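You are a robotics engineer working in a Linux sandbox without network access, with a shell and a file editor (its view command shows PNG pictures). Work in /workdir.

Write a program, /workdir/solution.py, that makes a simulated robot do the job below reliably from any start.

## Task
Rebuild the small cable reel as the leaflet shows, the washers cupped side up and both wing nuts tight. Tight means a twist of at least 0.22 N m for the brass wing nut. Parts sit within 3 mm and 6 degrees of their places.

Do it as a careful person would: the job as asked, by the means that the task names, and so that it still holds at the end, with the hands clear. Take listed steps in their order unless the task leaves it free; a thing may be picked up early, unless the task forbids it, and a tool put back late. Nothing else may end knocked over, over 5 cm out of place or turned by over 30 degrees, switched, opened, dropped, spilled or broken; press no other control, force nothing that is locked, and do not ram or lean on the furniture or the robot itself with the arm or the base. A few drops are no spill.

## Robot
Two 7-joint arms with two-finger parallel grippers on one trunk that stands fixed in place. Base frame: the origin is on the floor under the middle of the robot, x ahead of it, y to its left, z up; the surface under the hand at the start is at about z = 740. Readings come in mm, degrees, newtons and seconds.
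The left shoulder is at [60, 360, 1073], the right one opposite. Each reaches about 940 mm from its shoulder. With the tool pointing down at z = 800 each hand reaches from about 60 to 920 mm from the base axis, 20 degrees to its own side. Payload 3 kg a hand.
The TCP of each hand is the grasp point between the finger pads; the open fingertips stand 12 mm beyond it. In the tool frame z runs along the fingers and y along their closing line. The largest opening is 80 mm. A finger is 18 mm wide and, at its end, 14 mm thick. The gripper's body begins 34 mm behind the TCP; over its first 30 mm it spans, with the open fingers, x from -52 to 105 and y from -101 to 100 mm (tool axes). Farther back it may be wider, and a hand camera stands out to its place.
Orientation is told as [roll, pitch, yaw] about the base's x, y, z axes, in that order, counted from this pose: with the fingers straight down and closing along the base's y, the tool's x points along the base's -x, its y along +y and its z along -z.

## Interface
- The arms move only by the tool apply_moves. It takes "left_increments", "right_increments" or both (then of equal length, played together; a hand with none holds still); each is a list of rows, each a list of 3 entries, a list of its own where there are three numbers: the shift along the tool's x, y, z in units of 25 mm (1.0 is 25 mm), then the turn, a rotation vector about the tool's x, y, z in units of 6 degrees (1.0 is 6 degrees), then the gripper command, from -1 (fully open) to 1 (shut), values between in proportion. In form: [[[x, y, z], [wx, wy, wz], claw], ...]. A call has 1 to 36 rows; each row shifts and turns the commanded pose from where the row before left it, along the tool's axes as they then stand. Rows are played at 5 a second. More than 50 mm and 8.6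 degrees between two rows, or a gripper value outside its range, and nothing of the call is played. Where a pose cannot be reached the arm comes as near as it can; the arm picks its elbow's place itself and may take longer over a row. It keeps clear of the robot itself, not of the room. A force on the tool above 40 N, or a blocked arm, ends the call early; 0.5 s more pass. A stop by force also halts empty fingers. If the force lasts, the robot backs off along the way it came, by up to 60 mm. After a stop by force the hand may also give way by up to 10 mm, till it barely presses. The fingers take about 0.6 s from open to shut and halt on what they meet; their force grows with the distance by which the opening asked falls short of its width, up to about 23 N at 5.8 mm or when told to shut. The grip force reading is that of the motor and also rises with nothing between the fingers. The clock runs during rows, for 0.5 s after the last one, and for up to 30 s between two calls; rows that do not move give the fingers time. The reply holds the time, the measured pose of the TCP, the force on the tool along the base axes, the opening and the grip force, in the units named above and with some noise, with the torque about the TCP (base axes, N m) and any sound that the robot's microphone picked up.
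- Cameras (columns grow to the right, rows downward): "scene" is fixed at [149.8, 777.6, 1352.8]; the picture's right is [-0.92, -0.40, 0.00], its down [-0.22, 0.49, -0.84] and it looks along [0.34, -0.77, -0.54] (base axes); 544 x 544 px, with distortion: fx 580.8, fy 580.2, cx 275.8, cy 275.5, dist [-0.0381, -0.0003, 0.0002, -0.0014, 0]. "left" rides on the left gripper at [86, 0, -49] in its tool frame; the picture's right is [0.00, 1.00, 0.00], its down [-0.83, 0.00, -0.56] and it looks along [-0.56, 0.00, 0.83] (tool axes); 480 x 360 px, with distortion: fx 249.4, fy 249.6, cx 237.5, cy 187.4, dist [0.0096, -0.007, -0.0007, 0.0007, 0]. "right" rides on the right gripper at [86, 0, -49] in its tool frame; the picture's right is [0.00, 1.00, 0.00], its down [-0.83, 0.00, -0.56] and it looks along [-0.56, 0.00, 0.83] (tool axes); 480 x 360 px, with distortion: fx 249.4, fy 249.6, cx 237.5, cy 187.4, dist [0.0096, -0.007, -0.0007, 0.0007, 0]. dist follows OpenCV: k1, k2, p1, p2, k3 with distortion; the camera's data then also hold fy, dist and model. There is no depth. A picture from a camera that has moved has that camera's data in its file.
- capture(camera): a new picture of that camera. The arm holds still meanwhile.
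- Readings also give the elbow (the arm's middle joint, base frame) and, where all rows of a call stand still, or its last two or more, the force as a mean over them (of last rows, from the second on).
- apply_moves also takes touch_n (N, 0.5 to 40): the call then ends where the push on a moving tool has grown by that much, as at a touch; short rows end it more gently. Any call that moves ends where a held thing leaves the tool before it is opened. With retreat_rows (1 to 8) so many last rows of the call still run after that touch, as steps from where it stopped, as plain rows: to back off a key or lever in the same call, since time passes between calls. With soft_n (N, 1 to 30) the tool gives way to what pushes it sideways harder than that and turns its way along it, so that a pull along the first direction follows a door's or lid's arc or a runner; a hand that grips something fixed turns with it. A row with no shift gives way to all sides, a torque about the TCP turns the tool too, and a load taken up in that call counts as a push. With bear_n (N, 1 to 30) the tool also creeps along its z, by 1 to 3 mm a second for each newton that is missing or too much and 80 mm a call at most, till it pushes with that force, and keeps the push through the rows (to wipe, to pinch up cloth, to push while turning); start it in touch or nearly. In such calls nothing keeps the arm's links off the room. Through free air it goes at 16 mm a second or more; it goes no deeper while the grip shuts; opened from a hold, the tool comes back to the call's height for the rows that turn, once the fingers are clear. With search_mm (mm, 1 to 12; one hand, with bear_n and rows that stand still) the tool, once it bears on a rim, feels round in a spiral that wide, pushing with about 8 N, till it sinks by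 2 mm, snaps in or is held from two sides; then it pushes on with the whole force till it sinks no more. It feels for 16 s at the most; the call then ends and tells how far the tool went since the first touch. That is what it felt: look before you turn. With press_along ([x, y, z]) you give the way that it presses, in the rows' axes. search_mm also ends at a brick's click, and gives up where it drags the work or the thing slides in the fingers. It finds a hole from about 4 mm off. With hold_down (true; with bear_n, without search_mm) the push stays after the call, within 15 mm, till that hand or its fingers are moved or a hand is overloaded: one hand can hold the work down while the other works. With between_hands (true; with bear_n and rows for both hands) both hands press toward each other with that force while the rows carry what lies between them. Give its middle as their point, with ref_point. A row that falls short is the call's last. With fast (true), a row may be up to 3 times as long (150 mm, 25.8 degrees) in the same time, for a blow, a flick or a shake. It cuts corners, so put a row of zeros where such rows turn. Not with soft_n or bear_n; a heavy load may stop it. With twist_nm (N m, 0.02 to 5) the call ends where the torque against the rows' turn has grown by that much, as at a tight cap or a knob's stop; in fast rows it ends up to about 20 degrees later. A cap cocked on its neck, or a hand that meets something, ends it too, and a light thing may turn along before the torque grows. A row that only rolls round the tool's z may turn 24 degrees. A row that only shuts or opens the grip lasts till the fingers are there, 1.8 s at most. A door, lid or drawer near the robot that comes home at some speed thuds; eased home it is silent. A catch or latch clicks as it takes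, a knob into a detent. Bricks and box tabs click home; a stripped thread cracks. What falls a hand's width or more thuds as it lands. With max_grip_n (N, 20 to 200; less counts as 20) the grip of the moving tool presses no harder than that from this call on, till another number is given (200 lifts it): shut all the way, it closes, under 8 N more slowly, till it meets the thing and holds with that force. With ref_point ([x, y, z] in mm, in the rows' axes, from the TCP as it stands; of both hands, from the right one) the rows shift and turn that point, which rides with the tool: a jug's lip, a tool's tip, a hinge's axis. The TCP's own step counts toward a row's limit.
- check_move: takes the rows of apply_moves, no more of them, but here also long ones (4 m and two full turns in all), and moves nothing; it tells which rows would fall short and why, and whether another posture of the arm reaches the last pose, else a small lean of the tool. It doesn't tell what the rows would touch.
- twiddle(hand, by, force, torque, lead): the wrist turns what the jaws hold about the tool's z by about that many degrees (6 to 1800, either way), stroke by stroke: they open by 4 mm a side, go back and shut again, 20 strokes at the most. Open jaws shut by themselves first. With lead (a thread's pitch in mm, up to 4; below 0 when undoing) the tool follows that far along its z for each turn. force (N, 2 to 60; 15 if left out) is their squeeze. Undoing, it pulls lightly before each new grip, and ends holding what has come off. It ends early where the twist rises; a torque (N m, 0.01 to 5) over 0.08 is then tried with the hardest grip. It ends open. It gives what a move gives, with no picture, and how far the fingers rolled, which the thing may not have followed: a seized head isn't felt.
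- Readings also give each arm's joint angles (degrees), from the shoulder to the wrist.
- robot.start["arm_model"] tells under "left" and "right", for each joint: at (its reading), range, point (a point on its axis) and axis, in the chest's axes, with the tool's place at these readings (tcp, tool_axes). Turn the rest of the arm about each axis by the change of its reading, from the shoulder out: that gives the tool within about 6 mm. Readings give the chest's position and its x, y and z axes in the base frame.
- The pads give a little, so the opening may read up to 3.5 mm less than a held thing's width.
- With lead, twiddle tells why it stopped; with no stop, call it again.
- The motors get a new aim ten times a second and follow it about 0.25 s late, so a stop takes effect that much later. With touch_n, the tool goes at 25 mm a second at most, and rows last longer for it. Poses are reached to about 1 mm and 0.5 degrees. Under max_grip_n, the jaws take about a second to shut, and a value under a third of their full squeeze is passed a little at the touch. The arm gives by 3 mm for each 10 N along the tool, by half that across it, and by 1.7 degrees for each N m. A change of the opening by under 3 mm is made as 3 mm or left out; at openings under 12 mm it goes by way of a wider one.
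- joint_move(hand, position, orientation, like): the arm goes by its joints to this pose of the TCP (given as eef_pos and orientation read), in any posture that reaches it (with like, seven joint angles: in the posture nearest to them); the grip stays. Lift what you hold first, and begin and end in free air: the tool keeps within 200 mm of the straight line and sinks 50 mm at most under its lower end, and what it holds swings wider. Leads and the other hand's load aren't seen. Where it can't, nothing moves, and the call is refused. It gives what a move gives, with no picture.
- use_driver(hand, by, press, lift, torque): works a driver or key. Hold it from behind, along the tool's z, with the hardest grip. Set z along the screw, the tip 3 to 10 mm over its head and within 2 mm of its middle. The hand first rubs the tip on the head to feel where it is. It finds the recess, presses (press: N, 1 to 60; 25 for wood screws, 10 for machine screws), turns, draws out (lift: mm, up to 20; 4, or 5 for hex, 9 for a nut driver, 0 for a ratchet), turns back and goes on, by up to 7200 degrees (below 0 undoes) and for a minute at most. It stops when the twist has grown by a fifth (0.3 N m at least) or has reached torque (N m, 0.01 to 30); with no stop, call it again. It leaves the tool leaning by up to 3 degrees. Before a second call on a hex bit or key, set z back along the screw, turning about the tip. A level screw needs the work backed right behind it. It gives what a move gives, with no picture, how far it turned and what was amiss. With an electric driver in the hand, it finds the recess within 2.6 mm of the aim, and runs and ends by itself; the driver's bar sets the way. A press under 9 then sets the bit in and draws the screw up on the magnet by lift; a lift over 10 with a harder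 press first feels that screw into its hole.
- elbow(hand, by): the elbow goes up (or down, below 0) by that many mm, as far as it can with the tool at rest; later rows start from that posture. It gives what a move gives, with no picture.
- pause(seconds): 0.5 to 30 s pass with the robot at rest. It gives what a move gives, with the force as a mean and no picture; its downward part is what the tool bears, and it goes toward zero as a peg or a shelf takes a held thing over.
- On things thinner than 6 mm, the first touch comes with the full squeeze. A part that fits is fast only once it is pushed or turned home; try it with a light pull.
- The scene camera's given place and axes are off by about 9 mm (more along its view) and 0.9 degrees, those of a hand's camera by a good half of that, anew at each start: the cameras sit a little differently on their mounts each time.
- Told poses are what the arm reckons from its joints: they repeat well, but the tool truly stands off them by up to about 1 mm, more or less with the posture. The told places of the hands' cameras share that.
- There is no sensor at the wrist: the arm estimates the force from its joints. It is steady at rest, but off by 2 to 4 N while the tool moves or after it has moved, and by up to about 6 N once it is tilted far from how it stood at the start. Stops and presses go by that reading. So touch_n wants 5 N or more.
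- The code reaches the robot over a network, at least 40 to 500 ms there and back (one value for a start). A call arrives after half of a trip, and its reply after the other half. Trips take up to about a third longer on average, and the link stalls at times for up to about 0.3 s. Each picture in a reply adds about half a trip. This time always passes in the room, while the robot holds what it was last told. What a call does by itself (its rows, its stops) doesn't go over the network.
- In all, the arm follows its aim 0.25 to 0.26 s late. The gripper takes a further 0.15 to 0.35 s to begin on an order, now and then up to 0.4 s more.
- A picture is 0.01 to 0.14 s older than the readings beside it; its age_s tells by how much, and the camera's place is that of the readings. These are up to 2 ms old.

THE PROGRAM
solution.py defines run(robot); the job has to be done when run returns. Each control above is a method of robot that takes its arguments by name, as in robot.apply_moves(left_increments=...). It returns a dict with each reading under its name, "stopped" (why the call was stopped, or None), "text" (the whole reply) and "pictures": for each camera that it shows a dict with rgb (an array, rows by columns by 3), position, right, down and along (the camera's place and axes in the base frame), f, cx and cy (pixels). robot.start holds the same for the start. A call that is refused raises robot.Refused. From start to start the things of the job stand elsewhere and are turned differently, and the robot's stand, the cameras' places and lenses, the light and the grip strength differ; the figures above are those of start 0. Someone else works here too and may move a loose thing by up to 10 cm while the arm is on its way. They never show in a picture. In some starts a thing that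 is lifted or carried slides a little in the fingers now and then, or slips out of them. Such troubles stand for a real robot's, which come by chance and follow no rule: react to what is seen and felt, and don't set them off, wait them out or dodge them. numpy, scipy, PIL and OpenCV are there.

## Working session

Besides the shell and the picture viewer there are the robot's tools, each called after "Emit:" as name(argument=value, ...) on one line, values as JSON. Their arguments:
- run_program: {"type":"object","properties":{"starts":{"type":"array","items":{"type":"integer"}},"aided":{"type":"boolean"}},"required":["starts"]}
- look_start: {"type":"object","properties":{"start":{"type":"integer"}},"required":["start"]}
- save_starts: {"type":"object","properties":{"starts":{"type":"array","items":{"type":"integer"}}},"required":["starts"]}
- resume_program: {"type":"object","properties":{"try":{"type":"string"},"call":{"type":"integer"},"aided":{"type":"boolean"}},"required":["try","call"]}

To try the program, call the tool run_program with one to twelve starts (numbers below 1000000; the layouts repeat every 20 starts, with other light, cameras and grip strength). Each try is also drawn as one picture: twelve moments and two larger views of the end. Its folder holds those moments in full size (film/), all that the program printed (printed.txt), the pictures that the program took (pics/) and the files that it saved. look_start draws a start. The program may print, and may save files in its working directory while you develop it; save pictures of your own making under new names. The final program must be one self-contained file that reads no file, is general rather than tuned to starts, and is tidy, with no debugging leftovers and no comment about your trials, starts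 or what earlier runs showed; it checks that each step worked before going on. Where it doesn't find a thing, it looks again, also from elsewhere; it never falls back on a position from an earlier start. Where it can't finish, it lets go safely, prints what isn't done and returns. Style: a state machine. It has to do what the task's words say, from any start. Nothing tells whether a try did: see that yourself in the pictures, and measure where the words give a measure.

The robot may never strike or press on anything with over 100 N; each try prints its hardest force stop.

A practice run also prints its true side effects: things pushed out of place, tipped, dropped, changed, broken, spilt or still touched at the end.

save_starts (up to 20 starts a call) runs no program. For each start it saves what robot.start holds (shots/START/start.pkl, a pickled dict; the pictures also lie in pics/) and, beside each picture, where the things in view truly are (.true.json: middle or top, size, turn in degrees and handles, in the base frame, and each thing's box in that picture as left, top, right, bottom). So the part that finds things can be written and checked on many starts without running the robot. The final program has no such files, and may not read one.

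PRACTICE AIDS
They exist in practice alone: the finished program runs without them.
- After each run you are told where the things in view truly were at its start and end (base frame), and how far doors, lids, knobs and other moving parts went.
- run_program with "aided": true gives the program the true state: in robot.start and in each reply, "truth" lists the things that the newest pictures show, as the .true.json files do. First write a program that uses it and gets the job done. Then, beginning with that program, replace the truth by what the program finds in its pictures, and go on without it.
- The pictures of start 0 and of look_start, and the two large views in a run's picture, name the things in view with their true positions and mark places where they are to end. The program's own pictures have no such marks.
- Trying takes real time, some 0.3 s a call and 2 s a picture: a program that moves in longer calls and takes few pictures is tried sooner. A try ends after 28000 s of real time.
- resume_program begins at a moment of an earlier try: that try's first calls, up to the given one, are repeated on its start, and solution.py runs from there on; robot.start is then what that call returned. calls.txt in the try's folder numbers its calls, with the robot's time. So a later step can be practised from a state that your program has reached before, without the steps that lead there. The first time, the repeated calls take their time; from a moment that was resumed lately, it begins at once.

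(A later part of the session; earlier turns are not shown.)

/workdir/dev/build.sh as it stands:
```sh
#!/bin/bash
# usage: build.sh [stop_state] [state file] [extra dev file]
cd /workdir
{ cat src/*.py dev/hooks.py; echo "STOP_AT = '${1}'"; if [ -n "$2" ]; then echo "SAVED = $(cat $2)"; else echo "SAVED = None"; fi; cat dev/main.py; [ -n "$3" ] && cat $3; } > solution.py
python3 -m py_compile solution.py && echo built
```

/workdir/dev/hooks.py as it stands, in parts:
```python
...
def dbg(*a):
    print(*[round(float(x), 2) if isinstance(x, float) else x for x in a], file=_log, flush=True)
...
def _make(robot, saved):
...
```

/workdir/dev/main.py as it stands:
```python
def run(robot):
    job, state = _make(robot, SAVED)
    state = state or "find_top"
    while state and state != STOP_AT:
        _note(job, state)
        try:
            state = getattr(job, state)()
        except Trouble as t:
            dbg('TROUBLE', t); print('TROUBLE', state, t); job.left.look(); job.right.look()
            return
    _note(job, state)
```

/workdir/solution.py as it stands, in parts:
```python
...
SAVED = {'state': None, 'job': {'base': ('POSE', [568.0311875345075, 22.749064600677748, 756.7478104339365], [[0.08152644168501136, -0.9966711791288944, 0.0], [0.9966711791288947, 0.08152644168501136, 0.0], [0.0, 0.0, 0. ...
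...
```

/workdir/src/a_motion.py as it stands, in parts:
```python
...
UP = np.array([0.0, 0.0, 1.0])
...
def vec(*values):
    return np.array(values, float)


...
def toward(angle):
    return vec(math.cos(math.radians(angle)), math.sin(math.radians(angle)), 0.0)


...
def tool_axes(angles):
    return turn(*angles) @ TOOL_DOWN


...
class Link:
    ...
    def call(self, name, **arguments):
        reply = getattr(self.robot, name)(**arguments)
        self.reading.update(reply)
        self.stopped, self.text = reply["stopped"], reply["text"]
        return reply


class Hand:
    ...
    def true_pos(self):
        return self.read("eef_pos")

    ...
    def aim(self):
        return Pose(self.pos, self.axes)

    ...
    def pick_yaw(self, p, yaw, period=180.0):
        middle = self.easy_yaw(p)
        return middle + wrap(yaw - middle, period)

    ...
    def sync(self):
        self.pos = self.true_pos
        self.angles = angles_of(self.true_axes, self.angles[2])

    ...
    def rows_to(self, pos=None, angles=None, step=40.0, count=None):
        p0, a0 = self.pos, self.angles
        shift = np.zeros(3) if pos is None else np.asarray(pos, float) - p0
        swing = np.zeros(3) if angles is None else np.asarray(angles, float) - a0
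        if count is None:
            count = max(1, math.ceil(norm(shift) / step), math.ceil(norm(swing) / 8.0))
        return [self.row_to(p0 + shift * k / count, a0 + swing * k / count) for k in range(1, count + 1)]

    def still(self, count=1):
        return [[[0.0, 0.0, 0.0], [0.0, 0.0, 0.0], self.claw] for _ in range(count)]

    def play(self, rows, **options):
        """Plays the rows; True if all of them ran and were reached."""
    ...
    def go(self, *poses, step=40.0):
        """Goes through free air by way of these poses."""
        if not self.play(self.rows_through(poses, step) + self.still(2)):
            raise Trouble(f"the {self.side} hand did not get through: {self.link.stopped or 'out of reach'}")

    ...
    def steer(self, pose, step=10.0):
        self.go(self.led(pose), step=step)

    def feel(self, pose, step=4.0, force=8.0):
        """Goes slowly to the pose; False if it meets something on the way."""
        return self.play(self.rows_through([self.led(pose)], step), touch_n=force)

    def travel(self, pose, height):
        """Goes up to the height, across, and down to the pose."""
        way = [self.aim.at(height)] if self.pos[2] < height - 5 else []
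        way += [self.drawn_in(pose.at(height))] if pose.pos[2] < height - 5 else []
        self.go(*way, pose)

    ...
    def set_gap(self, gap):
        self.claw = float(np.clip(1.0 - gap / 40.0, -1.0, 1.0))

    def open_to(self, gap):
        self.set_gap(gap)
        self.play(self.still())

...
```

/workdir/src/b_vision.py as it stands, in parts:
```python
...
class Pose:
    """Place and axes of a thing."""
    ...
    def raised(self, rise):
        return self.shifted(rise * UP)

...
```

Emit:
resume_program(try="016_start1", call=256, aided=true)

```text
start 1: the program ran to its end; ended at 640 s after 38 calls; force stops 0; side effects: rl nut1 is still touched; picture: runs/017_start1/film.png
truly, at the start (base frame, mm): bolted reel flange middle [568.0, 23.0, 803.0], turned -95.0 degrees; reel stave middle [476.0, 373.0, 801.0], turned 12.0 degrees; reel stave middle [491.0, 307.0, 801.0], turned 12.0 degrees; reel stave middle [505.0, 240.0, 801.0], turned 12.0 degrees; reel stave middle [594.0, 398.0, 801.0], turned 12.0 degrees; reel stave middle [608.0, 332.0, 801.0], turned 12.0 degrees; reel stave middle [622.0, 265.0, 801.0], turned 12.0 degrees; loose reel flange middle [599.0, -234.0, 790.0], turned -82.0 degrees; cupped washer middle [432.0, -174.0, 761.0], turned -82.0 degrees; cupped washer middle [439.0, -225.0, 761.0], turned -82.0 degrees; brass wing nut middle [463.0, -297.0, 757.0], turned -34.0 degrees; brass wing nut middle [525.0, -340.0, 757.0], turned 143.0 degrees; stave board middle [549.0, 319.0, 750.0], turned -78.0 degrees; leaflet middle [854.0, -38.0, 873.0], turned -91.0 degrees; flange board middle [554.0, -240.0, 762.0], turned -82.0 degrees
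truly, at the end (base frame, mm): bolted reel flange middle [568.0, 25.0, 803.0], turned -96.0 degrees; reel stave middle [515.0, 0.0, 797.0], turned 24.0 degrees; reel stave middle [521.0, 59.0, 797.0], turned -35.0 degrees; reel stave middle [574.0, 83.0, 797.0], turned -96.0 degrees; reel stave middle [621.0, 48.0, 797.0], turned -156.0 degrees; reel stave middle [615.0, -9.0, 797.0], turned 144.0 degrees; loose reel flange middle [568.0, 24.0, 843.0], turned -96.0 degrees; cupped washer middle [564.0, -9.0, 851.0], turned -110.0 degrees; cupped washer middle [571.0, 58.0, 851.0], turned -109.0 degrees; brass wing nut middle [463.0, -298.0, 757.0], turned -31.0 degrees; brass wing nut middle [571.0, 59.0, 862.0], turned 171.0 degrees; stave board middle [549.0, 319.0, 750.0], turned -78.0 degrees; leaflet middle [854.0, -38.0, 873.0], turned -91.0 degrees; flange board middle [555.0, -241.0, 762.0], turned -82.0 degrees
```

```bash
cd /workdir && cut -c1-250 runs/017_start1/log.txt | grep -v "capture" | sed 's/ j\[.*//'
```

```text
   #252 t593.4 apply r n25 p[570.7,57.4,870.0] o[-0.1,-0.2,92.2] F[-0.2,-0.2,-0.2] T[-0.05,0.05,0.04] g52.1/0.1
   T [('bolted', [567.0, 24.0, 803.0], -96.0), ('brass ', [570.0, 58.0, 862.0], 2.0)]
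   #254 t595.7 apply r n1 p[570.6,57.5,870.2] o[-0.1,-0.2,92.1] F[-0.2,-0.2,0.0] T[-0.03,0.01,0.05] g37.6/37.5
   #255 t597.5 pause l n0 p[421.2,339.7,1030.0] o[-0.1,-0.1,0.0] F[0.3,1.2,0.4] T[-0.15,0.09,-0.13] g80.1/0.0
   #255 t597.5 pause r n0 p[570.6,57.5,870.2] o[-0.1,-0.2,92.1] F[0.0,-0.4,0.0] T[-0.02,0.02,0.07] g37.6/37.0
   #256 t600.4 apply r n10 p[570.8,57.9,870.1] o[-0.3,-0.4,92.1] F[-6.6,-4.7,20.1] T[-0.09,0.04,0.03] g37.6/37.0
   T [('bolted', [567.0, 24.0, 803.0], -96.0), ('brass ', [570.0, 58.0, 862.0], 2.0)]
   #258 t602.9 apply r n6 p[570.8,57.8,870.3] o[-0.4,-0.4,80.5] F[-7.0,-3.5,19.6] T[0.06,-0.12,0.04] g37.6/37.1
   T [('bolted', [567.0, 24.0, 803.0], -96.0), ('brass ', [570.0, 58.0, 862.0], -10.0)]
   #260 t605.3 apply r n6 p[570.9,57.9,870.2] o[-0.4,-0.5,68.4] F[-5.8,-4.0,19.8] T[0.06,0.08,-0.1] g37.6/37.0
   T [('bolted', [567.0, 24.0, 803.0], -96.0), ('brass ', [570.0, 58.0, 862.0], -21.0)]
   #262 t607.7 apply r n6 p[570.9,58.0,870.1] o[-0.5,-0.6,56.4] F[-7.8,-4.3,20.0] T[0.06,-0.12,-0.06] g37.6/36.8
   T [('bolted', [567.0, 24.0, 803.0], -96.0), ('brass ', [570.0, 59.0, 862.0], -34.0)]
   #264 t610.2 apply r n6 p[571.0,58.0,870.0] o[-0.5,-0.7,44.4] F[-6.2,-4.3,20.0] T[0.08,0.0,0.02] g37.6/37.3
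   T [('bolted', [567.0, 24.0, 803.0], -96.0), ('brass ', [570.0, 58.0, 862.0], -46.0)]
   #266 t612.8 apply r n6 p[571.0,58.2,870.0] o[-0.7,-0.8,32.3] F[-6.2,-4.7,19.3] T[-0.05,-0.25,-0.07] g37.6/36.3
   T [('bolted', [567.0, 25.0, 803.0], -96.0), ('brass ', [571.0, 59.0, 862.0], -58.0)]
   #268 t615.2 apply r n6 p[571.1,58.1,869.9] o[-0.5,-0.9,20.3] F[-7.1,-4.4,19.3] T[0.06,-0.16,0.05] g37.6/37.0
   T [('bolted', [567.0, 25.0, 803.0], -96.0), ('brass ', [571.0, 59.0, 862.0], -70.0)]
   #270 t617.7 apply r n6 p[571.1,58.1,869.8] o[-0.4,-0.7,8.3] F[-5.8,-4.3,19.7] T[0.0,0.0,-0.05] g37.6/36.7
   T [('bolted', [567.0, 25.0, 803.0], -96.0), ('brass ', [571.0, 59.0, 862.0], -82.0)]
   #272 t620.2 apply r n6 p[571.0,58.1,869.3] o[-0.4,-1.0,-3.5] F[-6.7,-4.3,20.0] T[0.08,-0.03,0.04] g37.6/37.0
   T [('bolted', [567.0, 25.0, 803.0], -96.0), ('brass ', [571.0, 58.0, 862.0], -93.0)]
   #274 t622.6 apply r n6 p[571.1,58.3,869.2] o[-0.3,-0.8,-15.7] F[-7.3,-4.9,20.8] T[0.04,-0.02,-0.05] g37.6/37.2
   T [('bolted', [567.0, 25.0, 803.0], -96.0), ('brass ', [571.0, 59.0, 862.0], -106.0)]
   #276 t625.1 apply r n6 p[571.3,58.2,869.1] o[-0.3,-0.6,-27.5] F[-8.1,-4.3,19.2] T[-0.07,-0.09,-0.02] g37.6/37.4
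   T [('bolted', [568.0, 25.0, 803.0], -96.0), ('brass ', [571.0, 58.0, 862.0], -117.0)]
   #278 t627.6 apply r n6 p[571.4,58.5,869.0] o[-0.3,-0.7,-39.5] F[-5.4,-5.2,20.0] T[-0.03,-0.07,-0.07] g37.6/37.3
   T [('bolted', [568.0, 25.0, 803.0], -96.0), ('brass ', [571.0, 59.0, 862.0], -130.0)]
   #280 t630.0 apply r n6 p[571.4,58.3,868.9] o[-0.1,-0.6,-51.8] F[-5.0,-2.7,21.3] T[0.07,-0.02,0.05] g37.6/37.1
   T [('bolted', [568.0, 25.0, 803.0], -96.0), ('brass ', [571.0, 58.0, 862.0], -142.0)]
   #282 t632.4 apply r n6 p[571.5,58.4,868.8] o[-0.1,-0.7,-63.6] F[-5.4,-2.0,19.3] T[-0.02,0.09,-0.04] g37.6/37.2
   T [('bolted', [568.0, 25.0, 803.0], -96.0), ('brass ', [571.0, 58.0, 862.0], -153.0)]
   #284 t634.8 apply r n6 p[571.7,58.6,868.9] o[0.0,-0.5,-75.8] F[-4.6,-3.5,20.5] T[0.08,0.02,0.1] g37.6/37.1
   T [('bolted', [568.0, 25.0, 803.0], -96.0), ('brass ', [571.0, 59.0, 862.0], -166.0)]
   #286 t637.2 apply r n6 p[571.8,58.6,868.9] o[0.0,-0.3,-87.7] F[-3.5,-3.5,20.7] T[0.14,0.06,-0.06] g37.6/37.2
   T [('bolted', [568.0, 25.0, 803.0], -96.0), ('brass ', [571.0, 59.0, 862.0], -178.0)]
   #288 t639.7 apply r n6 p[571.8,58.7,868.7] o[-0.3,-0.3,-99.6] F[-1.2,-3.1,20.9] T[0.18,0.25,0.02] g37.6/37.1
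   T [('bolted', [568.0, 25.0, 803.0], -96.0), ('brass ', [571.0, 59.0, 862.0], 171.0)]
```

```bash
cd /workdir && tail -3 runs/017_start1/calls.txt; cat > dev/s2.py <<'EOF'
def tt(job):
    r = job.link.call('capture', camera='right')
    dbg('   T', [(t['name'][:6], t['centre'], t['yaw']) for t in r['truth'] if ('wing nut' in t['name'] and t['centre'][2] > 800) or 'bolted' in t['name']])
def run(robot):
    job, state = _make(robot, SAVED)
    h = job.right
    h.angles[2] = -99; h.sync(); 
    for yaw in (81, 81):
        h.open_to(52)
        h.sync()
        h.go(Pose((571.3, 58.6, 868.5), tool_axes((0, 0, yaw))))
        h.open_to(0)
        h.play(h.still(10), bear_n=20)
        h.sync()
        if not h.play(h.rows_to(angles=h.angles - (0, 0, 180), count=30) + h.still(3), bear_n=20, twist_nm=0.3):
            break
        tt(job)
    tt(job)
    job.link.call('pause', seconds=1)
    for k in range(10):
        h.pos[2] = h.true_pos[2]
        h.play(h.rows_to(angles=h.angles - (0, 0, 4), count=2) + h.still(3), bear_n=20)
        tt(job)
EOF
dev/build.sh "" runs/015_start1/state251.txt dev/s2.py
```

```text
292 637.6 s capture
293 639.7 s apply_moves
294 640.0 s capture
built
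```

Emit:
resume_program(try="017_start1", call=294, aided=true)

```text
start 1: the program ran to its end; ended at 680 s after 27 calls; force stops 0; side effects: rl flange is still touched; rl nut1 is still touched; picture: runs/018_start1/film.png
truly, at the start (base frame, mm): bolted reel flange middle [568.0, 23.0, 803.0], turned -95.0 degrees; reel stave middle [476.0, 373.0, 801.0], turned 12.0 degrees; reel stave middle [491.0, 307.0, 801.0], turned 12.0 degrees; reel stave middle [505.0, 240.0, 801.0], turned 12.0 degrees; reel stave middle [594.0, 398.0, 801.0], turned 12.0 degrees; reel stave middle [608.0, 332.0, 801.0], turned 12.0 degrees; reel stave middle [622.0, 265.0, 801.0], turned 12.0 degrees; loose reel flange middle [599.0, -234.0, 790.0], turned -82.0 degrees; cupped washer middle [432.0, -174.0, 761.0], turned -82.0 degrees; cupped washer middle [439.0, -225.0, 761.0], turned -82.0 degrees; brass wing nut middle [463.0, -297.0, 757.0], turned -34.0 degrees; brass wing nut middle [525.0, -340.0, 757.0], turned 143.0 degrees; stave board middle [549.0, 319.0, 750.0], turned -78.0 degrees; leaflet middle [854.0, -38.0, 873.0], turned -91.0 degrees; flange board middle [554.0, -240.0, 762.0], turned -82.0 degrees
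truly, at the end (base frame, mm): bolted reel flange middle [569.0, 28.0, 803.0], turned -97.0 degrees; reel stave middle [515.0, 6.0, 797.0], turned 23.0 degrees; reel stave middle [522.0, 64.0, 797.0], turned -37.0 degrees; reel stave middle [576.0, 86.0, 797.0], turned -97.0 degrees; reel stave middle [622.0, 50.0, 797.0], turned -158.0 degrees; reel stave middle [615.0, -7.0, 797.0], turned 143.0 degrees; reel stave middle [561.0, -29.0, 797.0], turned -97.0 degrees; loose reel flange middle [568.0, 29.0, 843.0], turned -98.0 degrees; cupped washer middle [564.0, -5.0, 851.0], turned -112.0 degrees; cupped washer middle [573.0, 62.0, 851.0], turned -113.0 degrees; brass wing nut middle [463.0, -298.0, 757.0], turned -31.0 degrees; brass wing nut middle [573.0, 62.0, 861.0], turned 92.0 degrees; stave board middle [549.0, 319.0, 750.0], turned -78.0 degrees; leaflet middle [854.0, -38.0, 873.0], turned -91.0 degrees; flange board middle [555.0, -241.0, 762.0], turned -82.0 degrees
```

```bash
cd /workdir && cut -c1-250 runs/018_start1/log.txt | grep -v "capture" | sed 's/ j\[.*//'
```

```text
   #252 t642.4 apply r n1 p[571.6,58.7,868.6] o[-0.2,-0.4,-99.6] F[0.7,-1.3,0.4] T[0.15,0.11,-0.01] g51.7/0.1
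   #253 t648.2 apply r n25 p[571.2,58.6,861.3] o[0.0,0.1,80.7] F[1.9,2.4,6.0] T[0.14,0.03,-0.18] g51.7/0.1
   #254 t650.1 apply r n1 p[571.0,57.8,861.6] o[0.2,0.2,81.2] F[-0.7,-1.2,7.5] T[0.05,-0.08,-0.06] g38.7/36.3
   #255 t652.9 apply r n10 p[571.1,58.0,861.6] o[0.2,0.1,81.3] F[-4.6,-4.6,18.9] T[0.0,0.04,-0.06] g38.7/36.9
   #256 t655.8 apply r n33 p[570.8,58.4,861.4] o[0.0,-0.1,41.3] F[-1.5,-2.0,1.9] T[0.12,0.15,-0.02] g38.7/37.4
      >> stopped in row 8 (right hand): the torque grew by the amount asked; the commanded pose is now the measured one
   T [('bolted', [569.0, 25.0, 803.0], -94.0), ('brass ', [571.0, 59.0, 861.0], 132.0)]
   #258 t657.9 pause l n0 p[421.0,339.6,1030.1] o[-0.1,-0.1,0.0] F[0.9,1.8,-0.4] T[-0.27,0.21,-0.14] g80.1/0.0
   #258 t657.9 pause r n0 p[570.9,58.3,861.4] o[0.0,-0.1,41.4] F[-1.4,-2.1,2.1] T[0.05,0.16,-0.01] g38.7/37.0
   #259 t659.7 apply r n5 p[571.1,59.1,861.3] o[-0.1,-0.3,37.7] F[-7.3,-6.4,20.3] T[-0.03,0.06,0.12] g38.7/36.9
   T [('bolted', [569.0, 26.0, 803.0], -94.0), ('brass ', [571.0, 60.0, 861.0], 128.0)]
   #261 t662.0 apply r n5 p[572.1,60.5,861.3] o[-0.1,-0.5,34.5] F[-4.1,-1.1,20.0] T[-0.22,-0.06,0.53] g38.7/36.7
   T [('bolted', [569.0, 27.0, 803.0], -96.0), ('brass ', [572.0, 61.0, 861.0], 125.0)]
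   #263 t664.1 apply r n5 p[572.6,61.2,861.3] o[-0.2,-0.5,30.5] F[-1.0,0.6,18.6] T[-0.03,-0.09,0.5] g38.7/37.2
   T [('bolted', [569.0, 28.0, 803.0], -97.0), ('brass ', [573.0, 62.0, 861.0], 121.0)]
   #265 t666.3 apply r n5 p[572.6,61.2,861.3] o[-0.1,-0.4,26.5] F[-1.7,1.6,20.5] T[-0.15,0.02,0.46] g38.7/36.8
   T [('bolted', [569.0, 28.0, 803.0], -97.0), ('brass ', [573.0, 62.0, 861.0], 117.0)]
   #267 t668.5 apply r n5 p[572.7,61.3,861.3] o[-0.1,-0.5,22.2] F[-0.8,0.6,20.1] T[-0.44,0.01,0.35] g38.7/36.9
   T [('bolted', [569.0, 28.0, 803.0], -97.0), ('brass ', [573.0, 62.0, 861.0], 113.0)]
   #269 t670.8 apply r n5 p[572.8,61.3,861.3] o[-0.1,-0.5,18.3] F[-1.7,-0.6,20.3] T[-0.4,-0.15,0.32] g38.7/36.7
   T [('bolted', [569.0, 28.0, 803.0], -97.0), ('brass ', [573.0, 62.0, 861.0], 109.0)]
   #271 t673.1 apply r n5 p[572.8,61.4,861.3] o[-0.1,-0.5,14.0] F[-3.5,0.8,20.2] T[-0.4,-0.04,0.13] g38.7/36.7
   T [('bolted', [569.0, 28.0, 803.0], -97.0), ('brass ', [573.0, 62.0, 861.0], 105.0)]
   #273 t675.4 apply r n5 p[572.8,61.5,861.3] o[0.0,-0.4,9.8] F[-2.8,0.3,19.3] T[-0.35,-0.3,0.14] g38.7/36.2
   T [('bolted', [569.0, 28.0, 803.0], -97.0), ('brass ', [573.0, 62.0, 861.0], 100.0)]
   #275 t677.6 apply r n5 p[572.8,61.5,861.3] o[0.0,-0.5,5.9] F[-2.4,0.7,21.5] T[-0.49,-0.09,0.12] g38.7/36.5
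   T [('bolted', [569.0, 28.0, 803.0], -97.0), ('brass ', [573.0, 62.0, 861.0], 96.0)]
   #277 t679.9 apply r n5 p[572.9,61.5,861.3] o[0.0,-0.4,1.8] F[-2.0,2.4,19.6] T[-0.36,-0.12,0.12] g38.7/36.6
   T [('bolted', [569.0, 28.0, 803.0], -97.0), ('brass ', [573.0, 62.0, 861.0], 92.0)]
```

```bash
cd /workdir && cat > dev/s2.py <<'EOF'
def tt(job):
    r = job.link.call('capture', camera='right')
    dbg('   T', [(t['name'][:6], t['centre'], t['yaw']) for t in r['truth'] if ('wing nut' in t['name'] and t['centre'][2] > 800) or 'bolted' in t['name']])
def run(robot):
    job, state = _make(robot, SAVED)
    h = job.right
    h.angles[2] = -88; h.sync(); 
    z = 869.5
    for yaw in (92, 92, 92):
        h.set_gap(52)
        h.go(Pose((570.3, 57.6, z), tool_axes((0, 0, yaw))))
        h.open_to(0)
        h.go(h.aim.raised(-6))
        z -= 1
        if not h.play(h.rows_to(h.pos - UP, h.angles - (0, 0, 180), count=30) + h.still(3), twist_nm=0.3):
            break
        h.go(h.aim.raised(6))
        h.open_to(52)
        tt(job)
    tt(job)
    job.link.call('pause', seconds=1)
    h.go(h.aim.raised(-6))
    for k in range(12):
        h.play(h.rows_to(angles=h.angles - (0, 0, 3), count=2) + h.still(3))
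        tt(job)
EOF
dev/build.sh "" runs/015_start1/state251.txt dev/s2.py
```

```text
built
```

Emit:
resume_program(try="016_start1", call=256, aided=true)

```text
start 1: the program ran to its end; ended at 673 s after 45 calls; force stops 0; side effects: rl nut1 is still touched; picture: runs/019_start1/film.png
truly, at the start (base frame, mm): bolted reel flange middle [568.0, 23.0, 803.0], turned -95.0 degrees; reel stave middle [476.0, 373.0, 801.0], turned 12.0 degrees; reel stave middle [491.0, 307.0, 801.0], turned 12.0 degrees; reel stave middle [505.0, 240.0, 801.0], turned 12.0 degrees; reel stave middle [594.0, 398.0, 801.0], turned 12.0 degrees; reel stave middle [608.0, 332.0, 801.0], turned 12.0 degrees; reel stave middle [622.0, 265.0, 801.0], turned 12.0 degrees; loose reel flange middle [599.0, -234.0, 790.0], turned -82.0 degrees; cupped washer middle [432.0, -174.0, 761.0], turned -82.0 degrees; cupped washer middle [439.0, -225.0, 761.0], turned -82.0 degrees; brass wing nut middle [463.0, -297.0, 757.0], turned -34.0 degrees; brass wing nut middle [525.0, -340.0, 757.0], turned 143.0 degrees; stave board middle [549.0, 319.0, 750.0], turned -78.0 degrees; leaflet middle [854.0, -38.0, 873.0], turned -91.0 degrees; flange board middle [554.0, -240.0, 762.0], turned -82.0 degrees
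truly, at the end (base frame, mm): bolted reel flange middle [566.0, 26.0, 803.0], turned -98.0 degrees; reel stave middle [512.0, 3.0, 797.0], turned 22.0 degrees; reel stave middle [520.0, 61.0, 797.0], turned -38.0 degrees; reel stave middle [574.0, 83.0, 797.0], turned -98.0 degrees; reel stave middle [620.0, 48.0, 797.0], turned -158.0 degrees; reel stave middle [612.0, -10.0, 797.0], turned 142.0 degrees; reel stave middle [558.0, -31.0, 797.0], turned -97.0 degrees; loose reel flange middle [566.0, 26.0, 843.0], turned -97.0 degrees; cupped washer middle [561.0, -8.0, 851.0], turned -112.0 degrees; cupped washer middle [570.0, 59.0, 851.0], turned -111.0 degrees; brass wing nut middle [463.0, -298.0, 757.0], turned -31.0 degrees; brass wing nut middle [571.0, 59.0, 861.0], turned -60.0 degrees; stave board middle [549.0, 319.0, 750.0], turned -78.0 degrees; leaflet middle [854.0, -38.0, 873.0], turned -91.0 degrees; flange board middle [555.0, -241.0, 762.0], turned -82.0 degrees
```

```bash
cd /workdir && cut -c1-250 runs/019_start1/log.txt | grep -v "capture" | sed 's/ j\[.*//'
```

```text
   #252 t593.4 apply r n25 p[570.7,57.4,870.0] o[-0.1,-0.2,92.2] F[-0.2,-0.2,-0.2] T[-0.05,0.05,0.04] g52.1/0.1
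   #253 t595.3 apply r n1 p[570.6,57.5,870.2] o[-0.1,-0.2,92.1] F[-0.6,-0.4,-0.2] T[-0.03,-0.02,0.04] g37.6/36.7
   #254 t596.6 apply r n3 p[570.7,57.5,870.2] o[-0.1,-0.2,92.1] F[-4.1,-3.7,11.4] T[-0.09,0.12,0.05] g37.6/36.6
   #255 t604.1 apply r n33 p[570.8,57.9,869.5] o[0.3,0.3,-87.6] F[-1.9,0.5,9.4] T[-0.14,0.04,-0.01] g37.6/36.9
   #256 t605.5 apply r n3 p[570.5,57.0,869.7] o[0.4,0.3,-87.6] F[-0.5,2.4,0.2] T[-0.01,-0.04,-0.03] g37.6/37.1
   #257 t606.8 apply r n1 p[570.7,57.3,870.4] o[0.0,0.0,-87.6] F[0.0,0.2,-0.7] T[-0.09,0.01,-0.11] g51.7/0.0
   T [('bolted', [566.0, 24.0, 803.0], -96.0), ('brass ', [570.0, 57.0, 862.0], -178.0)]
   #259 t613.1 apply r n25 p[570.6,57.1,870.1] o[-0.2,0.0,92.3] F[-0.3,-0.1,-0.6] T[-0.07,0.04,-0.11] g51.7/0.0
   #260 t615.0 apply r n1 p[570.6,57.2,870.1] o[-0.2,0.0,92.3] F[-0.5,0.2,-0.2] T[-0.07,0.02,-0.09] g37.6/36.7
   #261 t616.4 apply r n3 p[570.6,57.2,870.1] o[-0.2,-0.1,92.3] F[-4.1,-3.0,10.8] T[-0.1,0.14,-0.11] g37.6/36.9
   #262 t627.0 apply r n33 p[570.7,57.9,869.3] o[0.3,0.2,-87.3] F[-0.6,-0.2,7.7] T[-0.01,0.01,0.02] g37.6/36.8
   #263 t628.6 apply r n3 p[570.2,57.4,869.3] o[0.3,0.0,-87.3] F[1.6,1.9,-0.9] T[-0.01,-0.08,0.07] g37.6/37.0
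   #264 t630.0 apply r n1 p[570.2,57.2,870.6] o[0.2,0.0,-87.9] F[0.3,0.2,-1.3] T[-0.01,0.06,-0.11] g51.7/0.0
   T [('bolted', [566.0, 24.0, 803.0], -96.0), ('brass ', [570.0, 57.0, 861.0], 2.0)]
   #266 t636.2 apply r n25 p[570.5,57.3,870.3] o[-0.3,-0.2,92.3] F[0.3,-0.7,-0.4] T[0.0,-0.02,-0.12] g51.7/0.0
   #267 t638.2 apply r n1 p[570.4,57.4,870.4] o[-0.3,-0.2,92.3] F[0.4,-0.6,-0.1] T[0.02,0.02,-0.11] g37.6/36.8
   #268 t639.7 apply r n3 p[570.4,57.5,870.3] o[-0.3,-0.3,92.3] F[-3.2,-3.8,11.2] T[0.0,0.12,-0.09] g37.6/37.0
   #269 t642.4 apply r n33 p[570.4,57.7,870.1] o[-0.3,-0.4,61.4] F[0.2,-0.5,-0.3] T[-0.02,0.11,-0.1] g37.6/36.8
      >> stopped in row 6 (right hand): the torque grew by the amount asked; the commanded pose is now the measured one
   T [('bolted', [566.0, 24.0, 803.0], -96.0), ('brass ', [570.0, 58.0, 861.0], -28.0)]
   #271 t644.5 pause l n0 p[421.2,339.6,1030.0] o[-0.1,-0.1,0.0] F[0.2,1.0,1.1] T[-0.15,0.1,-0.17] g80.1/0.1
   #271 t644.5 pause r n0 p[570.4,57.7,870.1] o[-0.4,-0.5,61.6] F[-0.7,-1.2,-0.5] T[-0.03,-0.01,0.0] g37.6/37.1
   #272 t645.9 apply r n3 p[570.5,57.9,870.1] o[-0.4,-0.7,61.6] F[-3.8,-3.8,10.7] T[0.01,0.12,-0.02] g37.6/37.2
   #273 t647.7 apply r n5 p[571.0,58.8,870.2] o[-0.5,-0.6,59.0] F[-2.8,-4.0,11.0] T[-0.02,0.03,0.1] g37.6/36.6
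   T [('bolted', [566.0, 25.0, 803.0], -97.0), ('brass ', [570.0, 59.0, 861.0], -31.0)]
   #275 t649.9 apply r n5 p[571.0,58.8,870.2] o[-0.5,-0.6,55.7] F[-3.9,-1.2,10.6] T[-0.05,-0.13,0.06] g37.6/36.8
   T [('bolted', [566.0, 25.0, 803.0], -97.0), ('brass ', [570.0, 59.0, 861.0], -34.0)]
   #277 t652.2 apply r n5 p[571.1,58.8,870.1] o[-0.5,-0.9,53.0] F[-5.7,-2.0,10.6] T[0.08,-0.15,0.22] g37.6/36.5
   T [('bolted', [566.0, 25.0, 803.0], -97.0), ('brass ', [570.0, 59.0, 861.0], -37.0)]
   #279 t654.5 apply r n5 p[571.1,58.8,870.0] o[-0.5,-0.7,50.0] F[-3.8,-2.2,10.1] T[0.04,0.01,0.17] g37.6/37.1
   T [('bolted', [566.0, 25.0, 803.0], -97.0), ('brass ', [570.0, 59.0, 861.0], -39.0)]
   #281 t656.6 apply r n5 p[571.2,58.8,869.9] o[-0.5,-0.6,46.8] F[-2.9,-1.8,10.3] T[0.05,0.01,0.23] g37.6/36.9
   T [('bolted', [566.0, 25.0, 803.0], -97.0), ('brass ', [570.0, 59.0, 861.0], -42.0)]
   #283 t658.9 apply r n5 p[571.2,58.8,869.9] o[-0.4,-0.7,44.1] F[-3.6,-0.5,10.1] T[-0.05,-0.01,0.31] g37.6/37.0
   T [('bolted', [566.0, 25.0, 803.0], -97.0), ('brass ', [571.0, 59.0, 861.0], -45.0)]
   #285 t661.2 apply r n5 p[571.3,58.8,869.8] o[-0.4,-0.9,41.0] F[-3.8,-1.5,10.3] T[0.04,-0.08,0.27] g37.6/36.6
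   T [('bolted', [566.0, 25.0, 803.0], -97.0), ('brass ', [571.0, 59.0, 861.0], -48.0)]
   #287 t663.4 apply r n5 p[571.4,58.9,869.7] o[-0.5,-0.9,38.2] F[-0.5,-2.7,9.6] T[0.04,0.07,0.23] g37.6/36.9
   T [('bolted', [566.0, 25.0, 803.0], -97.0), ('brass ', [571.0, 59.0, 861.0], -50.0)]
   #289 t665.6 apply r n5 p[571.3,58.8,869.4] o[-0.4,-1.0,35.3] F[-1.9,-1.5,7.7] T[-0.13,-0.17,0.25] g37.6/37.2
   T [('bolted', [566.0, 25.0, 803.0], -97.0), ('brass ', [571.0, 59.0, 861.0], -53.0)]
   #291 t667.9 apply r n5 p[571.4,58.9,869.4] o[-0.5,-0.6,32.2] F[-2.1,-1.4,8.3] T[-0.03,-0.13,0.27] g37.6/36.7
   T [('bolted', [566.0, 25.0, 803.0], -97.0), ('brass ', [571.0, 59.0, 861.0], -55.0)]
   #293 t670.1 apply r n5 p[571.5,58.9,869.3] o[-0.3,-0.6,29.2] F[-2.1,-1.7,9.8] T[-0.22,-0.11,0.26] g37.6/36.7
   T [('bolted', [566.0, 25.0, 803.0], -98.0), ('brass ', [571.0, 59.0, 861.0], -58.0)]
   #295 t672.4 apply r n5 p[571.7,59.3,869.2] o[-0.3,-0.6,26.2] F[-2.3,-1.4,8.0] T[0.07,-0.09,0.26] g37.6/37.3
   T [('bolted', [566.0, 26.0, 803.0], -98.0), ('brass ', [571.0, 59.0, 861.0], -60.0)]
```

```bash
cd /workdir && cat > dev/s2.py <<'EOF'
def tt(job):
    r = job.link.call('capture', camera='right')
    dbg('   T', [(t['name'][:6], t['centre'], t['yaw']) for t in r['truth'] if ('wing nut' in t['name'] and t['centre'][2] > 800) or 'bolted' in t['name']])
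def run(robot):
    job, state = _make(robot, SAVED)
    h = job.right
    h.angles[2] = 26; h.sync(); 
    for push in (6, 5):
        h.go(h.aim.raised(-push))
        for k in range(7):
            h.play(h.rows_to(angles=h.angles - (0, 0, 5), count=2) + h.still(3))
            tt(job)
EOF
dev/build.sh "" runs/015_start1/state251.txt dev/s2.py
```

```text
built
```

Emit:
resume_program(try="019_start1", call=301, aided=true)

```text
start 1: the program ran to its end; ended at 708 s after 30 calls; force stops 0; side effects: rl flange is still touched; rl washer1 is still touched; picture: runs/020_start1/film.png
truly, at the start (base frame, mm): bolted reel flange middle [568.0, 23.0, 803.0], turned -95.0 degrees; reel stave middle [476.0, 373.0, 801.0], turned 12.0 degrees; reel stave middle [491.0, 307.0, 801.0], turned 12.0 degrees; reel stave middle [505.0, 240.0, 801.0], turned 12.0 degrees; reel stave middle [594.0, 398.0, 801.0], turned 12.0 degrees; reel stave middle [608.0, 332.0, 801.0], turned 12.0 degrees; reel stave middle [622.0, 265.0, 801.0], turned 12.0 degrees; loose reel flange middle [599.0, -234.0, 790.0], turned -82.0 degrees; cupped washer middle [432.0, -174.0, 761.0], turned -82.0 degrees; cupped washer middle [439.0, -225.0, 761.0], turned -82.0 degrees; brass wing nut middle [463.0, -297.0, 757.0], turned -34.0 degrees; brass wing nut middle [525.0, -340.0, 757.0], turned 143.0 degrees; stave board middle [549.0, 319.0, 750.0], turned -78.0 degrees; leaflet middle [854.0, -38.0, 873.0], turned -91.0 degrees; flange board middle [554.0, -240.0, 762.0], turned -82.0 degrees
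truly, at the end (base frame, mm): bolted reel flange middle [565.0, 27.0, 803.0], turned -101.0 degrees; reel stave middle [509.0, 8.0, 797.0], turned 19.0 degrees; reel stave middle [520.0, 66.0, 797.0], turned -41.0 degrees; reel stave middle [575.0, 85.0, 797.0], turned -101.0 degrees; reel stave middle [619.0, 46.0, 797.0], turned -161.0 degrees; reel stave middle [608.0, -11.0, 797.0], turned 139.0 degrees; reel stave middle [554.0, -29.0, 797.0], turned -100.0 degrees; loose reel flange middle [564.0, 28.0, 843.0], turned -101.0 degrees; cupped washer middle [558.0, -6.0, 851.0], turned -115.0 degrees; cupped washer middle [571.0, 61.0, 851.0], turned -115.0 degrees; brass wing nut middle [463.0, -298.0, 757.0], turned -31.0 degrees; brass wing nut middle [571.0, 61.0, 861.0], turned -64.0 degrees; stave board middle [549.0, 319.0, 750.0], turned -78.0 degrees; leaflet middle [854.0, -38.0, 873.0], turned -91.0 degrees; flange board middle [555.0, -241.0, 762.0], turned -82.0 degrees
```

```bash
cd /workdir && cut -c1-250 runs/020_start1/log.txt | grep -v "capture" | sed 's/ j\[.*//'
```

```text
   #252 t674.3 apply r n3 p[571.7,59.4,869.1] o[-0.3,-0.9,25.9] F[-4.1,-2.9,18.8] T[0.09,0.0,0.08] g37.6/37.0
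   #253 t676.1 apply r n5 p[572.1,59.4,868.1] o[-0.1,-0.9,20.8] F[-3.3,-1.8,17.8] T[-0.16,-0.24,0.21] g37.4/36.3
   T [('bolted', [566.0, 26.0, 803.0], -98.0), ('brass ', [571.0, 59.0, 861.0], -62.0)]
   #255 t678.3 apply r n5 p[572.6,59.8,867.3] o[-0.3,-0.9,15.8] F[-1.0,-1.4,14.9] T[-0.2,-0.09,0.21] g37.4/35.5
   T [('bolted', [566.0, 26.0, 803.0], -98.0), ('brass ', [571.0, 59.0, 861.0], -62.0)]
   #257 t680.6 apply r n5 p[572.5,59.6,866.1] o[-0.2,-0.7,10.7] F[-1.2,0.2,13.9] T[-0.04,-0.08,0.16] g37.0/34.4
   T [('bolted', [566.0, 26.0, 803.0], -98.0), ('brass ', [571.0, 59.0, 861.0], -62.0)]
   #259 t682.9 apply r n5 p[572.6,59.3,864.6] o[0.1,-1.0,5.4] F[0.6,0.0,12.0] T[-0.09,0.07,0.07] g35.9/30.0
   T [('bolted', [566.0, 26.0, 803.0], -98.0), ('brass ', [571.0, 59.0, 861.0], -62.0)]
   #261 t685.2 apply r n5 p[573.2,59.3,863.8] o[0.0,-0.8,0.7] F[0.1,0.9,10.2] T[-0.13,-0.16,0.15] g34.8/34.4
   T [('bolted', [566.0, 26.0, 803.0], -98.0), ('brass ', [571.0, 59.0, 861.0], -61.0)]
   #263 t687.4 apply r n5 p[572.7,59.0,863.4] o[0.0,-1.0,-4.2] F[0.8,0.3,10.0] T[0.02,0.03,0.17] g34.1/30.9
   T [('bolted', [566.0, 26.0, 803.0], -98.0), ('brass ', [571.0, 59.0, 861.0], -61.0)]
   #265 t689.6 apply r n5 p[572.8,58.5,863.1] o[0.0,-0.7,-9.0] F[0.9,-0.5,9.0] T[0.03,-0.2,0.49] g34.1/31.0
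   T [('bolted', [566.0, 25.0, 803.0], -98.0), ('brass ', [571.0, 59.0, 861.0], -62.0)]
   #267 t691.5 apply r n3 p[572.8,58.5,863.1] o[-0.1,-0.7,-9.1] F[-1.9,-2.9,18.4] T[-0.09,-0.06,0.38] g34.1/31.3
   #268 t693.3 apply r n5 p[572.9,58.4,861.5] o[-0.3,-0.7,-13.7] F[-0.8,-2.7,14.7] T[-0.12,-0.02,0.5] g34.3/32.3
   T [('bolted', [566.0, 26.0, 803.0], -99.0), ('brass ', [571.0, 59.0, 861.0], -62.0)]
   #270 t695.6 apply r n5 p[572.8,58.5,861.1] o[-0.2,-0.5,-18.6] F[-0.2,-2.7,14.3] T[-0.19,0.07,0.54] g34.8/33.5
   T [('bolted', [565.0, 26.0, 803.0], -99.0), ('brass ', [571.0, 59.0, 861.0], -62.0)]
   #272 t698.0 apply r n5 p[572.8,58.7,861.1] o[-0.2,-0.5,-23.9] F[-0.2,-3.9,14.2] T[0.07,0.08,0.42] g34.8/34.1
   T [('bolted', [565.0, 26.0, 803.0], -99.0), ('brass ', [571.0, 60.0, 861.0], -63.0)]
   #274 t700.4 apply r n5 p[572.8,58.6,861.1] o[-0.2,-0.5,-29.1] F[-1.0,-3.7,14.2] T[0.02,-0.07,0.28] g34.5/33.3
   T [('bolted', [565.0, 26.0, 803.0], -99.0), ('brass ', [571.0, 60.0, 861.0], -63.0)]
   #276 t702.6 apply r n5 p[572.6,58.4,861.1] o[-0.1,-0.9,-34.3] F[-1.3,-0.8,13.8] T[-0.15,0.13,0.15] g34.1/31.3
   T [('bolted', [565.0, 26.0, 803.0], -99.0), ('brass ', [571.0, 60.0, 861.0], -63.0)]
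   #278 t705.0 apply r n5 p[572.2,58.8,861.1] o[-0.2,-0.6,-38.7] F[-2.5,-2.0,14.4] T[0.08,-0.08,0.33] g33.9/30.7
   T [('bolted', [565.0, 27.0, 803.0], -100.0), ('brass ', [571.0, 60.0, 861.0], -63.0)]
   #280 t707.2 apply r n5 p[572.6,59.5,861.3] o[-0.2,-0.7,-43.5] F[-0.2,-1.3,13.4] T[0.09,-0.06,0.56] g34.1/31.9
   T [('bolted', [565.0, 27.0, 803.0], -101.0), ('brass ', [571.0, 61.0, 861.0], -64.0)]
```

```bash
cd /workdir && cat > dev/s3.py <<'EOF'
def tt(job, side='right'):
    r = job.link.call('capture', camera=side)
    dbg('   T', [(t['name'][:6], t['centre'], t['yaw'], t['tilt']) for t in r['truth'] if ('wing nut' in t['name'] and t['centre'][2] > 800) or 'reel flange' in t['name']])
def run(robot):
    job, state = _make(robot, SAVED)
    wrench, holder = job.left, job.right
    h = job.right
    h.angles[2] = -88; h.sync(); h.set_gap(0)
    h.go(h.aim.raised(70))
    top = vec(567, 24, 849)
    axes = tool_axes((0, -68, -100 + 180))
    hold = Pose(top + 88 * toward(-100) - axes @ vec(9, 0, 12), axes)
    h.go(Pose(hold.pos + (0, -60, 90), tool_axes((0, 0, 80))), hold.raised(60), hold.raised(10))
    h.feel(hold.raised(-3), 2.0, 5.0)
    dbg('touch', h.true_pos - hold.pos)
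    h.go(h.aim.raised(-5))
    tt(job)
    w = wrench
    w.set_gap(24)
    yaw = w.pick_yaw(top, 2.0 + 90 - 90) 
    bolt = vec(570.5, 57.5, 852 + 21)
    yaw = 2.0
    w.travel(Pose(bolt + 30 * UP, tool_axes((0, 0, yaw))), 950)
    tt(job, 'left')
    w.steer(Pose(bolt, w.axes))
    job.link.call('capture', camera='scene')
    for k in range(3):
        ok = w.play(w.rows_to(angles=w.angles - (0, 0, 180 + 47 * (k == 0)), count=32) + w.still(3), twist_nm=0.45)
        tt(job, 'left')
        if not ok: break
        w.open_to(50)
        w.go(Pose(w.pos - UP, tool_axes(w.angles + (0, 0, 227))))
        w.open_to(24)
        w.play(w.rows_to(angles=w.angles - (0, 0, 47)))
    for k in range(16):
        w.play(w.rows_to(angles=w.angles - (0, 0, 5), count=2) + w.still(3))
        tt(job, 'left')
EOF
dev/build.sh "" runs/015_start1/state251.txt dev/s3.py
```

```text
built
```

Emit:
resume_program(try="016_start1", call=256, aided=true)

```text
start 1: the program ran to its end; ended at 692 s after 55 calls; force stops 0; side effects: rl flange is still touched; rl nut1 is still touched; picture: runs/021_start1/film.png
truly, at the start (base frame, mm): bolted reel flange middle [568.0, 23.0, 803.0], turned -95.0 degrees; reel stave middle [476.0, 373.0, 801.0], turned 12.0 degrees; reel stave middle [491.0, 307.0, 801.0], turned 12.0 degrees; reel stave middle [505.0, 240.0, 801.0], turned 12.0 degrees; reel stave middle [594.0, 398.0, 801.0], turned 12.0 degrees; reel stave middle [608.0, 332.0, 801.0], turned 12.0 degrees; reel stave middle [622.0, 265.0, 801.0], turned 12.0 degrees; loose reel flange middle [599.0, -234.0, 790.0], turned -82.0 degrees; cupped washer middle [432.0, -174.0, 761.0], turned -82.0 degrees; cupped washer middle [439.0, -225.0, 761.0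], turned -82.0 degrees; brass wing nut middle [463.0, -297.0, 757.0], turned -34.0 degrees; brass wing nut middle [525.0, -340.0, 757.0], turned 143.0 degrees; stave board middle [549.0, 319.0, 750.0], turned -78.0 degrees; leaflet middle [854.0, -38.0, 873.0], turned -91.0 degrees; flange board middle [554.0, -240.0, 762.0], turned -82.0 degrees
truly, at the end (base frame, mm): bolted reel flange middle [546.0, 36.0, 803.0], turned -142.0 degrees; reel stave middle [492.0, 58.0, 797.0], turned -22.0 degrees; reel stave middle [537.0, 94.0, 797.0], turned -82.0 degrees; reel stave middle [591.0, 72.0, 797.0], turned -142.0 degrees; reel stave middle [599.0, 14.0, 797.0], turned 158.0 degrees; reel stave middle [553.0, -21.0, 797.0], turned 98.0 degrees; reel stave middle [500.0, 1.0, 797.0], turned -142.0 degrees; loose reel flange middle [545.0, 37.0, 843.0], turned -142.0 degrees; cupped washer middle [518.0, 15.0, 851.0], turned -156.0 degrees; cupped washer middle [572.0, 58.0, 851.0], turned -156.0 degrees; brass wing nut middle [573.0, 57.0, 861.0], turned -159.0 degrees; stave board middle [549.0, 319.0, 750.0], turned -78.0 degrees; leaflet middle [854.0, -38.0, 873.0], turned -91.0 degrees
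```

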